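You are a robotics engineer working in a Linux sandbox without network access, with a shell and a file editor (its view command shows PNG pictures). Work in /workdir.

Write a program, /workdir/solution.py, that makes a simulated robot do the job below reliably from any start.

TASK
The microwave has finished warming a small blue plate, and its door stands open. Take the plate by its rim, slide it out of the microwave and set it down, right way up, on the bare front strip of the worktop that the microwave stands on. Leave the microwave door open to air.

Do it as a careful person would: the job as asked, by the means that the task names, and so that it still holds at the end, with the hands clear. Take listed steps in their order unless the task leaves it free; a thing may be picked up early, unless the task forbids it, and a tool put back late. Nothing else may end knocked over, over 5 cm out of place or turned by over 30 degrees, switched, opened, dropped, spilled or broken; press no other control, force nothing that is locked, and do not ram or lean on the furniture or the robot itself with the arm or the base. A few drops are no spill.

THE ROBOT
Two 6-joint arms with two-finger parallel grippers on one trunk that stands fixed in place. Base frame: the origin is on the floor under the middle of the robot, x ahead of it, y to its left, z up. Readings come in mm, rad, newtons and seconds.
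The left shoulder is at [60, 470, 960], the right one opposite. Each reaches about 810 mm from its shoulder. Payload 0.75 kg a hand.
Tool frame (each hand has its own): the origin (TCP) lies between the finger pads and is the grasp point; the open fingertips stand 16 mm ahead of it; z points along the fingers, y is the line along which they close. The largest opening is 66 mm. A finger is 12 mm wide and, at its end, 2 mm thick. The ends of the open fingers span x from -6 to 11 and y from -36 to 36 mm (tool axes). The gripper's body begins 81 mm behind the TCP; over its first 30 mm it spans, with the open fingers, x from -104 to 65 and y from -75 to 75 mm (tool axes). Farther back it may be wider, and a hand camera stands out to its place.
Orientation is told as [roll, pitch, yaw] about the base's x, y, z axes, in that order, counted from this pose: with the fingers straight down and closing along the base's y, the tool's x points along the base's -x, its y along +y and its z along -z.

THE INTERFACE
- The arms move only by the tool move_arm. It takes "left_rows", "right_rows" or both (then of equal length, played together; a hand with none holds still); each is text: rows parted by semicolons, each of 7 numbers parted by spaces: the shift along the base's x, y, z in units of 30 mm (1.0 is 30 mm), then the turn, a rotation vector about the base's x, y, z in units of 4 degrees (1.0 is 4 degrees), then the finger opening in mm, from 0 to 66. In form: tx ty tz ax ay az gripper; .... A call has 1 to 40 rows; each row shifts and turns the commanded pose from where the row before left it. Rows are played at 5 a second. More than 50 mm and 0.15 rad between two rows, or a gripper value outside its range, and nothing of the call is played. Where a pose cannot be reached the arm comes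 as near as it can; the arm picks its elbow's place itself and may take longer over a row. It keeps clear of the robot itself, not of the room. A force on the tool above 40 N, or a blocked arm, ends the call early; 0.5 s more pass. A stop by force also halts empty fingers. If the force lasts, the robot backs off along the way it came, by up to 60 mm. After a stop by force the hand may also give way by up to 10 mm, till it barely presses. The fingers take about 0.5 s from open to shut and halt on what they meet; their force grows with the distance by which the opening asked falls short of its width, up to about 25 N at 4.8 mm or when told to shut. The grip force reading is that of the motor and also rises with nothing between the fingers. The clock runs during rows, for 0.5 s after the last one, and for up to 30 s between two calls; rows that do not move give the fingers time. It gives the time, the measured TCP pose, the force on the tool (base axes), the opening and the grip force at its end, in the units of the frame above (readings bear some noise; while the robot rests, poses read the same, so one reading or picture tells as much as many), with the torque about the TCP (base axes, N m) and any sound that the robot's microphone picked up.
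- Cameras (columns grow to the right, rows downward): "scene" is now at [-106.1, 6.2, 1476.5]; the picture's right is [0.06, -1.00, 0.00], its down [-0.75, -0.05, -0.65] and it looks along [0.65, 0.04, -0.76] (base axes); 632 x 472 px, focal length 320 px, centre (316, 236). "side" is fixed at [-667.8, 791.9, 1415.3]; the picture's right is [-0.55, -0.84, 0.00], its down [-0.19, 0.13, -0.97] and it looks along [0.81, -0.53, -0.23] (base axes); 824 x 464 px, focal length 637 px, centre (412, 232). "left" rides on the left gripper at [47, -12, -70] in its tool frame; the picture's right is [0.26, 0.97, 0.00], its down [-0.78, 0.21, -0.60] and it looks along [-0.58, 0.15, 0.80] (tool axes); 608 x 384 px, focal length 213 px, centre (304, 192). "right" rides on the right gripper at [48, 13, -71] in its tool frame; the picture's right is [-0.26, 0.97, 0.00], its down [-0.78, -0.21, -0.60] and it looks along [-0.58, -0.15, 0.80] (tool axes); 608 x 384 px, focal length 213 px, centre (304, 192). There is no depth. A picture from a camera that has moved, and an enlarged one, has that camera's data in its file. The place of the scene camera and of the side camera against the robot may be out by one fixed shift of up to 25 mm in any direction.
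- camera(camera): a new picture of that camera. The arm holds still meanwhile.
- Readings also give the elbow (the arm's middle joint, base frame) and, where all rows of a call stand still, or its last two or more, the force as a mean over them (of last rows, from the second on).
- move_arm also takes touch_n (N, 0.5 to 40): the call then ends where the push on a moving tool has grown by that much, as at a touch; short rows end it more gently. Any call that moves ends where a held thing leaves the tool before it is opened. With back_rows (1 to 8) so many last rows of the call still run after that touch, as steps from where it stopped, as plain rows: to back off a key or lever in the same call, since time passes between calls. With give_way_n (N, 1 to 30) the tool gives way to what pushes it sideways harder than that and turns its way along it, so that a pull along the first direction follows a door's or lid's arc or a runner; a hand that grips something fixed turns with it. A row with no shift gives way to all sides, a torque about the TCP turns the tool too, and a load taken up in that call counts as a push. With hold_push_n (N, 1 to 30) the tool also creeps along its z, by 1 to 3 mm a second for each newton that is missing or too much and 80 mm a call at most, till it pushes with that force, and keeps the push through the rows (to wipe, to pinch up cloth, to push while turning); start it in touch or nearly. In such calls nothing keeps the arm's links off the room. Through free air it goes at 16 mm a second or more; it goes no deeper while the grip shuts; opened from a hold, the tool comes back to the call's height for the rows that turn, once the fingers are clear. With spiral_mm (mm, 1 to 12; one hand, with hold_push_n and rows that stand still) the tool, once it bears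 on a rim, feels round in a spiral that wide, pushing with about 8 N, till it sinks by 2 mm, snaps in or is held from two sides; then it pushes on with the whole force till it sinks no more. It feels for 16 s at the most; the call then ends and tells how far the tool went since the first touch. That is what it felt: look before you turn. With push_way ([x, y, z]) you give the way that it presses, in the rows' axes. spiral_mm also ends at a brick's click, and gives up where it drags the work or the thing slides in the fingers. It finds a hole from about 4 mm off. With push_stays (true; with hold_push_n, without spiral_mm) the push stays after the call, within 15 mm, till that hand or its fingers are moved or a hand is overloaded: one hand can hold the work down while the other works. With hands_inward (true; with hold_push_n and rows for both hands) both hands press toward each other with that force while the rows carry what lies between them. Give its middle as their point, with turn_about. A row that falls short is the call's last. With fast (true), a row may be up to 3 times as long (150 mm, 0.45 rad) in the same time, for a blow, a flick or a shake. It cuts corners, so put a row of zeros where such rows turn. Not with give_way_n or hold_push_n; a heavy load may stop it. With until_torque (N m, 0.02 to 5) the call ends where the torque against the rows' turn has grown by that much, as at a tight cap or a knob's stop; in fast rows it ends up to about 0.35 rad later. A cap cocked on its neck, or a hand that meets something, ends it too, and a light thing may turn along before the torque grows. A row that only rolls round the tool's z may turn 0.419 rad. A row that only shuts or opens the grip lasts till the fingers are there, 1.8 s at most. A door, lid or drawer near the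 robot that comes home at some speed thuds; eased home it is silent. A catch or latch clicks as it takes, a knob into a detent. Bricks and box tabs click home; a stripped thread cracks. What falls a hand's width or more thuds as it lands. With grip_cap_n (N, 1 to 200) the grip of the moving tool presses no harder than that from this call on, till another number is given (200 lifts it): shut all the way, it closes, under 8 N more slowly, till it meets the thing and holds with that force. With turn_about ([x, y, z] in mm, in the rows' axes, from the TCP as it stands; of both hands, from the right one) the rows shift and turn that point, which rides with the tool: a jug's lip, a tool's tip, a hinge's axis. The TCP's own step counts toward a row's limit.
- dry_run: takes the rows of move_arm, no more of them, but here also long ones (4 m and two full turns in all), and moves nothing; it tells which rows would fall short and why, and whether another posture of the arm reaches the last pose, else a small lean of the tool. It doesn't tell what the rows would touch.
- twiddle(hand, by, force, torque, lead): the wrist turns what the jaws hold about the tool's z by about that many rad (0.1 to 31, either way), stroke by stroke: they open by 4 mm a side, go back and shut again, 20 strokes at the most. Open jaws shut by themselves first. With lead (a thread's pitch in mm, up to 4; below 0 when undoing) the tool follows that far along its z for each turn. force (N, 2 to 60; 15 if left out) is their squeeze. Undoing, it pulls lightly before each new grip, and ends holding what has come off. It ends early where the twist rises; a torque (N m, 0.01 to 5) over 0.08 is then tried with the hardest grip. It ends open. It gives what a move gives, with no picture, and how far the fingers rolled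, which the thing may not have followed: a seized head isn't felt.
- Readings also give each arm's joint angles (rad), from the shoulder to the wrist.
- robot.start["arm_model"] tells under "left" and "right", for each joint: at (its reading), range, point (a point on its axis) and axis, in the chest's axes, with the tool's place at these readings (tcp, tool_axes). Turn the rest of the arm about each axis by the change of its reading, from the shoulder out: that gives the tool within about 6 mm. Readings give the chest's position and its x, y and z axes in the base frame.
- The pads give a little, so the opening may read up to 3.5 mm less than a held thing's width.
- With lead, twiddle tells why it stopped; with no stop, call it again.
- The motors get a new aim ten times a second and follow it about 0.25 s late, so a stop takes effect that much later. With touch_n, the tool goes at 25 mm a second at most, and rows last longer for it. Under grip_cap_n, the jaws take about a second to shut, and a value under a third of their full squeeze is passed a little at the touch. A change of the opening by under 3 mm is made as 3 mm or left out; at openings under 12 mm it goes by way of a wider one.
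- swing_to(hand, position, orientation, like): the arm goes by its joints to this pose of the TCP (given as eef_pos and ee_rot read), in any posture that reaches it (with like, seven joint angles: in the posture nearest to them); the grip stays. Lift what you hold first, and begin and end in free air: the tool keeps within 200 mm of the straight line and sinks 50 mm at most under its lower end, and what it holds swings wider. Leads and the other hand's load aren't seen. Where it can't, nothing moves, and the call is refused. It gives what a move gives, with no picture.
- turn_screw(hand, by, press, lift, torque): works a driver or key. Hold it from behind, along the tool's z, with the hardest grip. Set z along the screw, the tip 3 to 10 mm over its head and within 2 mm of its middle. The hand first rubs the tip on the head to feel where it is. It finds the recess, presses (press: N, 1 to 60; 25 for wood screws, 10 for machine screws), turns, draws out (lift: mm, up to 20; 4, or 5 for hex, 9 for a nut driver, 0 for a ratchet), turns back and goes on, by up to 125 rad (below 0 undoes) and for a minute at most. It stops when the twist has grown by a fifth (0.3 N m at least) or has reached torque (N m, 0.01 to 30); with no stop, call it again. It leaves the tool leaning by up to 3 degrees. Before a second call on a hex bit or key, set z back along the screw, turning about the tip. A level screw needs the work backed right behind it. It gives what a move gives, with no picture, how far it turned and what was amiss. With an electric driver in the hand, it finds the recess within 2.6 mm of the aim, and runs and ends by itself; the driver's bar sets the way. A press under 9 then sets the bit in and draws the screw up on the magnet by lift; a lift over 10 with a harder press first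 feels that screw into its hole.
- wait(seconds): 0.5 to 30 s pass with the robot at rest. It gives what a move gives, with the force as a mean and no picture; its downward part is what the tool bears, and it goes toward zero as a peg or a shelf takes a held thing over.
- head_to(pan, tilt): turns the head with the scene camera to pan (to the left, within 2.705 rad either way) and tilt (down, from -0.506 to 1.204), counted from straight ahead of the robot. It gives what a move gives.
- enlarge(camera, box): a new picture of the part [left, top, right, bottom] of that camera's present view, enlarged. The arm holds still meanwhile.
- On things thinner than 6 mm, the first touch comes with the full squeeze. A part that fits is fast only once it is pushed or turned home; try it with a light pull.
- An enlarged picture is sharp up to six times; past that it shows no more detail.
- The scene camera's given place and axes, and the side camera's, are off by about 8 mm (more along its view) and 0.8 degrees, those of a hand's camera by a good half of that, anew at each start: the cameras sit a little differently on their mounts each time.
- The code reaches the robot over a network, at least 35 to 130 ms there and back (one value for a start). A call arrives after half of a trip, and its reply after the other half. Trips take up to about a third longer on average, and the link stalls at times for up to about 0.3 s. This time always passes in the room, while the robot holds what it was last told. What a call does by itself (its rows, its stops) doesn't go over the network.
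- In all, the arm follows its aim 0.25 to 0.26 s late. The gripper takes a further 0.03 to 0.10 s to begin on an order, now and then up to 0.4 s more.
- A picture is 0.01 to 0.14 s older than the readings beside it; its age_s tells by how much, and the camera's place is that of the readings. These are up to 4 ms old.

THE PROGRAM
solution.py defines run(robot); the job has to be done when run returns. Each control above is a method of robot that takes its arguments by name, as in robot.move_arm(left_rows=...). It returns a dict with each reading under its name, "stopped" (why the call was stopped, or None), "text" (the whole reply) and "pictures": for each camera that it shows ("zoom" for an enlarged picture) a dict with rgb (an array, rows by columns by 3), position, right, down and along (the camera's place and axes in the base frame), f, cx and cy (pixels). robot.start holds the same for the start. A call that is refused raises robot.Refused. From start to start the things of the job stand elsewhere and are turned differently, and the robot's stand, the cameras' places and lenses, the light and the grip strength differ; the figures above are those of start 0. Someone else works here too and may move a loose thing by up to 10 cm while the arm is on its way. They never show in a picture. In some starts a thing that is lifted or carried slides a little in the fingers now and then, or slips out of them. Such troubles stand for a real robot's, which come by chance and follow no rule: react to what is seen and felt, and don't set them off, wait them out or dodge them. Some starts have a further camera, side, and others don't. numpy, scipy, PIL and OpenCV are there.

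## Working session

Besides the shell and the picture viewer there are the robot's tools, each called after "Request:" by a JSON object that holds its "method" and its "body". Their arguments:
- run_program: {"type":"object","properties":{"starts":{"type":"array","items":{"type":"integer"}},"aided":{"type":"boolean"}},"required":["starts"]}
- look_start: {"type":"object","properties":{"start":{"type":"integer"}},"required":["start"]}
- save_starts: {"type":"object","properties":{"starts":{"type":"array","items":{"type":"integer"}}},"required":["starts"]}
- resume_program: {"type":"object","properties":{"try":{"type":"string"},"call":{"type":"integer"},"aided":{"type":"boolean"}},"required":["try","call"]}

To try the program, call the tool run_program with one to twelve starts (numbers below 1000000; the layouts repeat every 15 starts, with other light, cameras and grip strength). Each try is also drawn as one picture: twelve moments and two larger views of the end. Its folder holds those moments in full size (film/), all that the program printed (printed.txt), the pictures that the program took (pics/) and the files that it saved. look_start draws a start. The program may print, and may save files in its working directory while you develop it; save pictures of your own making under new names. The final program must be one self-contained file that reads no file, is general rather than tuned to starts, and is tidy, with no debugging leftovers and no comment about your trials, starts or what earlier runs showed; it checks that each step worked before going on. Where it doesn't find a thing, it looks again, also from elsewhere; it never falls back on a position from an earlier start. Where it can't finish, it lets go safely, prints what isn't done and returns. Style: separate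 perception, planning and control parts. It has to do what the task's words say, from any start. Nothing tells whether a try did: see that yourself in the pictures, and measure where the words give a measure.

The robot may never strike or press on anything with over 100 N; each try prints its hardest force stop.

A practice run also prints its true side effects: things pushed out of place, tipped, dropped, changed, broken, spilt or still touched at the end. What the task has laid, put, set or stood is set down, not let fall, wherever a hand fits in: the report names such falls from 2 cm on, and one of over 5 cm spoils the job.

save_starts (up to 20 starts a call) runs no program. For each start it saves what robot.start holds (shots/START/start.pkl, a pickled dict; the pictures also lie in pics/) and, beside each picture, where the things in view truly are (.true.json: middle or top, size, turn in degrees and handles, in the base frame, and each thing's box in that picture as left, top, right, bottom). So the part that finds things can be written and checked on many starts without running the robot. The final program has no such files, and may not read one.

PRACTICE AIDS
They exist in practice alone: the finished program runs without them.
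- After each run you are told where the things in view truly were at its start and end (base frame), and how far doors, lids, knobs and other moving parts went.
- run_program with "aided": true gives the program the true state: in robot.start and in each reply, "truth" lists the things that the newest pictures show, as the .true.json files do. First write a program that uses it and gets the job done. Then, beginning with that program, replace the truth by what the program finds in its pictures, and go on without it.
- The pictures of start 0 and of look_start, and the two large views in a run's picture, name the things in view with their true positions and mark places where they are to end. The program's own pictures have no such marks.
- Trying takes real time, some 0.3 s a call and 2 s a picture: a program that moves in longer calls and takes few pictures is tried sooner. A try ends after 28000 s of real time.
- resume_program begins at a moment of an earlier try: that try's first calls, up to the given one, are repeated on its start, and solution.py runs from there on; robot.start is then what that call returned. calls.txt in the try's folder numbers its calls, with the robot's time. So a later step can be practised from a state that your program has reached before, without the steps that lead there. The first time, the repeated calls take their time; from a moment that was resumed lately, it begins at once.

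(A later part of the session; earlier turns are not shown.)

Request:
{"method": "run_program", "body": {"starts": [101,202,311]}}

```text
start 101: the program ran to its end; ended at 56 s after 53 calls; force stops 0; side effects: none; picture: runs/045_start101/film.png
truly, at the start (base frame, mm): side plate middle [675.0, 394.0, 964.0], turned -27.0 degrees; left worktop top [430.0, -600.0, 900.0], turned -90.0 degrees; microwave door middle [298.0, 602.0, 1051.0], turned to 100.0 degrees (shut 0.0, open 100.0); soda maker head middle [399.0, -314.0, 1221.0], slid to 0.6 (shut 0.0, open 78.0); soda bottle middle [390.0, -314.0, 1010.0], turned -90.0 degrees; soda maker middle [440.0, -314.0, 1085.0], turned -90.0 degrees; sponge middle [400.0, 700.0, 916.0]; slice of bread middle [409.0, -109.0, 921.0]; bread board middle [410.0, -109.0, 907.0], turned -90.0 degrees; toaster browning dial middle [572.0, -144.0, 938.0], turned to 100.0 degrees (shut 0.0, open 250.0); milk jug middle [420.0, -470.0, 950.0], turned -90.0 degrees; toaster cancel button middle [575.0, -84.0, 938.0], slid to -0.0 (shut 0.0, open 2.0); microwave time dial middle [473.0, 152.0, 1057.0], turned to 0.0 degrees (shut 0.0, open 330.0); toaster lever middle [681.0, -114.0, 1026.0], slid to -0.0 (shut 0.0, open 76.0); microwave start button middle [482.0, 130.0, 949.0], slid to -0.0 (shut 0.0, open 2.0); toaster middle [712.0, -114.0, 995.0], turned -90.0 degrees
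truly, at the end (base frame, mm): side plate middle [397.0, 394.0, 912.0], turned -13.0 degrees; left worktop top [430.0, -600.0, 900.0], turned -90.0 degrees; soda bottle middle [390.0, -314.0, 1010.0], turned -90.0 degrees; soda maker middle [440.0, -314.0, 1085.0], turned -90.0 degrees; microwave door middle [298.0, 602.0, 1051.0], turned to 100.0 degrees (shut 0.0, open 100.0); slice of bread middle [409.0, -109.0, 921.0]; bread board middle [410.0, -109.0, 907.0], turned -90.0 degrees; microwave time dial middle [473.0, 152.0, 1057.0], turned to 0.0 degrees (shut 0.0, open 330.0); microwave stop button middle [482.0, 174.0, 949.0], slid to -0.0 (shut 0.0, open 2.0); microwave start button middle [482.0, 130.0, 949.0], slid to -0.0 (shut 0.0, open 2.0); toaster browning dial middle [572.0, -144.0, 938.0], turned to 100.0 degrees (shut 0.0, open 250.0); milk jug middle [420.0, -470.0, 950.0], turned -90.0 degrees; toaster cancel button middle [575.0, -84.0, 938.0], slid to -0.0 (shut 0.0, open 2.0); china cupboard drawer middle [510.0, 267.0, 761.0], slid to 0.0 (shut 0.0, open 414.0); sponge middle [400.0, 700.0, 916.0]; toaster lever middle [681.0, -114.0, 1026.0], slid to -0.0 (shut 0.0, open 76.0)
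truly, parts that move: microwave door turns from 0 (shut) to 100 (open) degrees: 100 at the start, 100 to 100 on the way, 100 at the end; soda maker head slides from 0 (shut) to 78 (open) mm: 0.6 at the start, 0.6 to 0.6 on the way, 0.6 at the end; toaster browning dial turns from 0 (shut) to 250 (open) degrees: 100 at the start, 100 to 100 on the way, 100 at the end; toaster cancel button slides from 0 (shut) to 2 (open) mm: -0 at the start, -0 to -0 on the way, -0 at the end; microwave time dial turns from 0 (shut) to 330 (open) degrees: 0 at the start, 0 to 0 on the way, 0 at the end; toaster lever slides from 0 (shut) to 76 (open) mm: -0 at the start, -0 to -0 on the way, -0 at the end; microwave start button slides from 0 (shut) to 2 (open) mm: -0 at the start, -0 to -0 on the way, -0 at the end; microwave stop button slides from 0 (shut) to 2 (open) mm: -0 at the start, -0 to -0 on the way, -0 at the end
Done: setting the plate on the worktop.
Done: taking the hand clear.

start 202: the program ran to its end; ended at 57 s after 56 calls; force stops 0; side effects: none; picture: runs/045_start202/film.png
truly, at the start (base frame, mm): side plate middle [668.0, 499.0, 964.0], turned -90.0 degrees; left worktop top [430.0, -500.0, 900.0], turned -90.0 degrees; microwave door middle [298.0, 702.0, 1051.0], turned to 100.0 degrees (shut 0.0, open 100.0); soda maker head middle [399.0, -228.0, 1221.0], slid to 0.6 (shut 0.0, open 78.0); soda bottle middle [390.0, -228.0, 1010.0], turned -90.0 degrees; slice of bread middle [409.0, -23.0, 921.0]; bread board middle [410.0, -23.0, 907.0], turned -90.0 degrees; soda maker middle [440.0, -228.0, 1085.0], turned -90.0 degrees; soda maker gas button middle [502.0, -228.0, 1273.0], slid to -0.0 (shut 0.0, open 3.0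); sponge middle [400.0, 800.0, 916.0]; toaster browning dial middle [572.0, -58.0, 938.0], turned to 100.0 degrees (shut 0.0, open 250.0); milk jug middle [420.0, -370.0, 950.0], turned -90.0 degrees; toaster cancel button middle [575.0, 2.0, 938.0], slid to -0.0 (shut 0.0, open 2.0); microwave time dial middle [473.0, 252.0, 1057.0], turned to 0.0 degrees (shut 0.0, open 330.0); microwave start button middle [482.0, 230.0, 949.0], slid to -0.0 (shut 0.0, open 2.0); toaster lever middle [681.0, -28.0, 1026.0], slid to -0.0 (shut 0.0, open 76.0)
truly, at the end (base frame, mm): side plate middle [400.0, 420.0, 912.0], turned -80.0 degrees; left worktop top [430.0, -500.0, 900.0], turned -90.0 degrees; soda maker head middle [399.0, -228.0, 1221.0], slid to 0.6 (shut 0.0, open 78.0); soda bottle middle [390.0, -228.0, 1010.0], turned -90.0 degrees; microwave time dial middle [473.0, 252.0, 1057.0], turned to 0.0 degrees (shut 0.0, open 330.0); microwave stop button middle [482.0, 274.0, 949.0], slid to -0.0 (shut 0.0, open 2.0); slice of bread middle [409.0, -23.0, 921.0]; microwave start button middle [482.0, 230.0, 949.0], slid to -0.0 (shut 0.0, open 2.0); bread board middle [410.0, -23.0, 907.0], turned -90.0 degrees; soda maker middle [440.0, -228.0, 1085.0], turned -90.0 degrees; soda maker gas button middle [502.0, -228.0, 1273.0], slid to -0.0 (shut 0.0, open 3.0); microwave door middle [298.0, 702.0, 1051.0], turned to 100.0 degrees (shut 0.0, open 100.0); toaster browning dial middle [572.0, -58.0, 938.0], turned to 100.0 degrees (shut 0.0, open 250.0); milk jug middle [420.0, -370.0, 950.0], turned -90.0 degrees; china cupboard drawer middle [510.0, 367.0, 761.0], slid to 0.0 (shut 0.0, open 414.0); toaster cancel button middle [575.0, 2.0, 938.0], slid to -0.0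 (shut 0.0, open 2.0)
truly, parts that move: microwave door turns from 0 (shut) to 100 (open) degrees: 100 at the start, 100 to 100 on the way, 100 at the end; soda maker head slides from 0 (shut) to 78 (open) mm: 0.6 at the start, 0.6 to 0.6 on the way, 0.6 at the end; soda maker gas button slides from 0 (shut) to 3 (open) mm: -0 at the start, -0 to -0 on the way, -0 at the end; toaster browning dial turns from 0 (shut) to 250 (open) degrees: 100 at the start, 100 to 100 on the way, 100 at the end; toaster cancel button slides from 0 (shut) to 2 (open) mm: -0 at the start, -0 to -0 on the way, -0 at the end; microwave time dial turns from 0 (shut) to 330 (open) degrees: 0 at the start, 0 to 0 on the way, 0 at the end; microwave start button slides from 0 (shut) to 2 (open) mm: -0 at the start, -0 to -0 on the way, -0 at the end; toaster lever slides from 0 (shut) to 76 (open) mm: -0 at the start, -0 to -0 on the way, -0 at the end
Done: setting the plate on the worktop.
Done: taking the hand clear.

start 311: the program ran to its end; ended at 76 s after 73 calls; force stops 1, the hardest at 40 N; side effects: none; picture: runs/045_start311/film.png
truly, at the start (base frame, mm): side plate middle [675.0, 394.0, 964.0], turned -27.0 degrees; left worktop top [430.0, -600.0, 900.0], turned -90.0 degrees; soda maker head middle [399.0, -314.0, 1221.0], slid to 0.6 (shut 0.0, open 78.0); soda bottle middle [390.0, -314.0, 1010.0], turned -90.0 degrees; microwave door middle [298.0, 601.0, 1051.0], turned to 99.9 degrees (shut 0.0, open 100.0); soda maker middle [440.0, -314.0, 1085.0], turned -90.0 degrees; slice of bread middle [409.0, -109.0, 921.0]; bread board middle [410.0, -109.0, 907.0], turned -90.0 degrees; soda maker gas button middle [502.0, -314.0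, 1273.0], slid to -0.0 (shut 0.0, open 3.0); sponge middle [400.0, 700.0, 916.0]; milk jug middle [420.0, -470.0, 950.0], turned -90.0 degrees; toaster browning dial middle [572.0, -144.0, 938.0], turned to 100.0 degrees (shut 0.0, open 250.0); toaster cancel button middle [575.0, -84.0, 938.0], slid to -0.0 (shut 0.0, open 2.0); microwave turntable middle [678.0, 388.0, 948.0], turned to -0.0 degrees (shut 0.0, open 90.0); microwave time dial middle [473.0, 152.0, 1057.0], turned to 0.0 degrees (shut 0.0, open 330.0); toaster lever middle [681.0, -114.0, 1026.0], slid to -0.0 (shut 0.0, open 76.0)
truly, at the end (base frame, mm): side plate middle [399.0, 391.0, 912.0], turned -15.0 degrees; left worktop top [430.0, -600.0, 900.0], turned -90.0 degrees; soda maker head middle [399.0, -314.0, 1221.0], slid to 0.6 (shut 0.0, open 78.0); soda bottle middle [390.0, -314.0, 1010.0], turned -90.0 degrees; soda maker middle [440.0, -314.0, 1085.0], turned -90.0 degrees; microwave door middle [297.0, 600.0, 1051.0], turned to 99.5 degrees (shut 0.0, open 100.0); slice of bread middle [409.0, -109.0, 921.0]; bread board middle [410.0, -109.0, 907.0], turned -90.0 degrees; microwave time dial middle [473.0, 152.0, 1057.0], turned to 0.0 degrees (shut 0.0, open 330.0); soda maker gas button middle [502.0, -314.0, 1273.0], slid to -0.0 (shut 0.0, open 3.0); microwave stop button middle [482.0, 174.0, 949.0], slid to -0.0 (shut 0.0, open 2.0); microwave start button middle [482.0, 130.0, 949.0], slid to -0.0 (shut 0.0, open 2.0); milk jug middle [420.0, -470.0, 950.0], turned -90.0 degrees; toaster browning dial middle [572.0, -144.0, 938.0], turned to 100.0 degrees (shut 0.0, open 250.0); china cupboard drawer middle [510.0, 267.0, 761.0], slid to 0.0 (shut 0.0, open 414.0); toaster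 cancel button middle [575.0, -84.0, 938.0], slid to -0.0 (shut 0.0, open 2.0)
truly, parts that move: soda maker head slides from 0 (shut) to 78 (open) mm: 0.6 at the start, 0.6 to 0.6 on the way, 0.6 at the end; microwave door turns from 0 (shut) to 100 (open) degrees: 99.9 at the start, 94.8 to 99.9 on the way, 99.5 at the end; soda maker gas button slides from 0 (shut) to 3 (open) mm: -0 at the start, -0 to -0 on the way, -0 at the end; toaster browning dial turns from 0 (shut) to 250 (open) degrees: 100 at the start, 100 to 100 on the way, 100 at the end; toaster cancel button slides from 0 (shut) to 2 (open) mm: -0 at the start, -0 to -0 on the way, -0 at the end; microwave turntable turns from 0 (shut) to 90 (open) degrees: -0 at the start, -0 to -0 on the way, -0 at the end; microwave time dial turns from 0 (shut) to 330 (open) degrees: 0 at the start, 0 to 0 on the way, 0 at the end; toaster lever slides from 0 (shut) to 76 (open) mm: -0 at the start, -0 to -0 on the way, -0 at the end
Done: setting the plate on the worktop.
Done: taking the hand clear.
```

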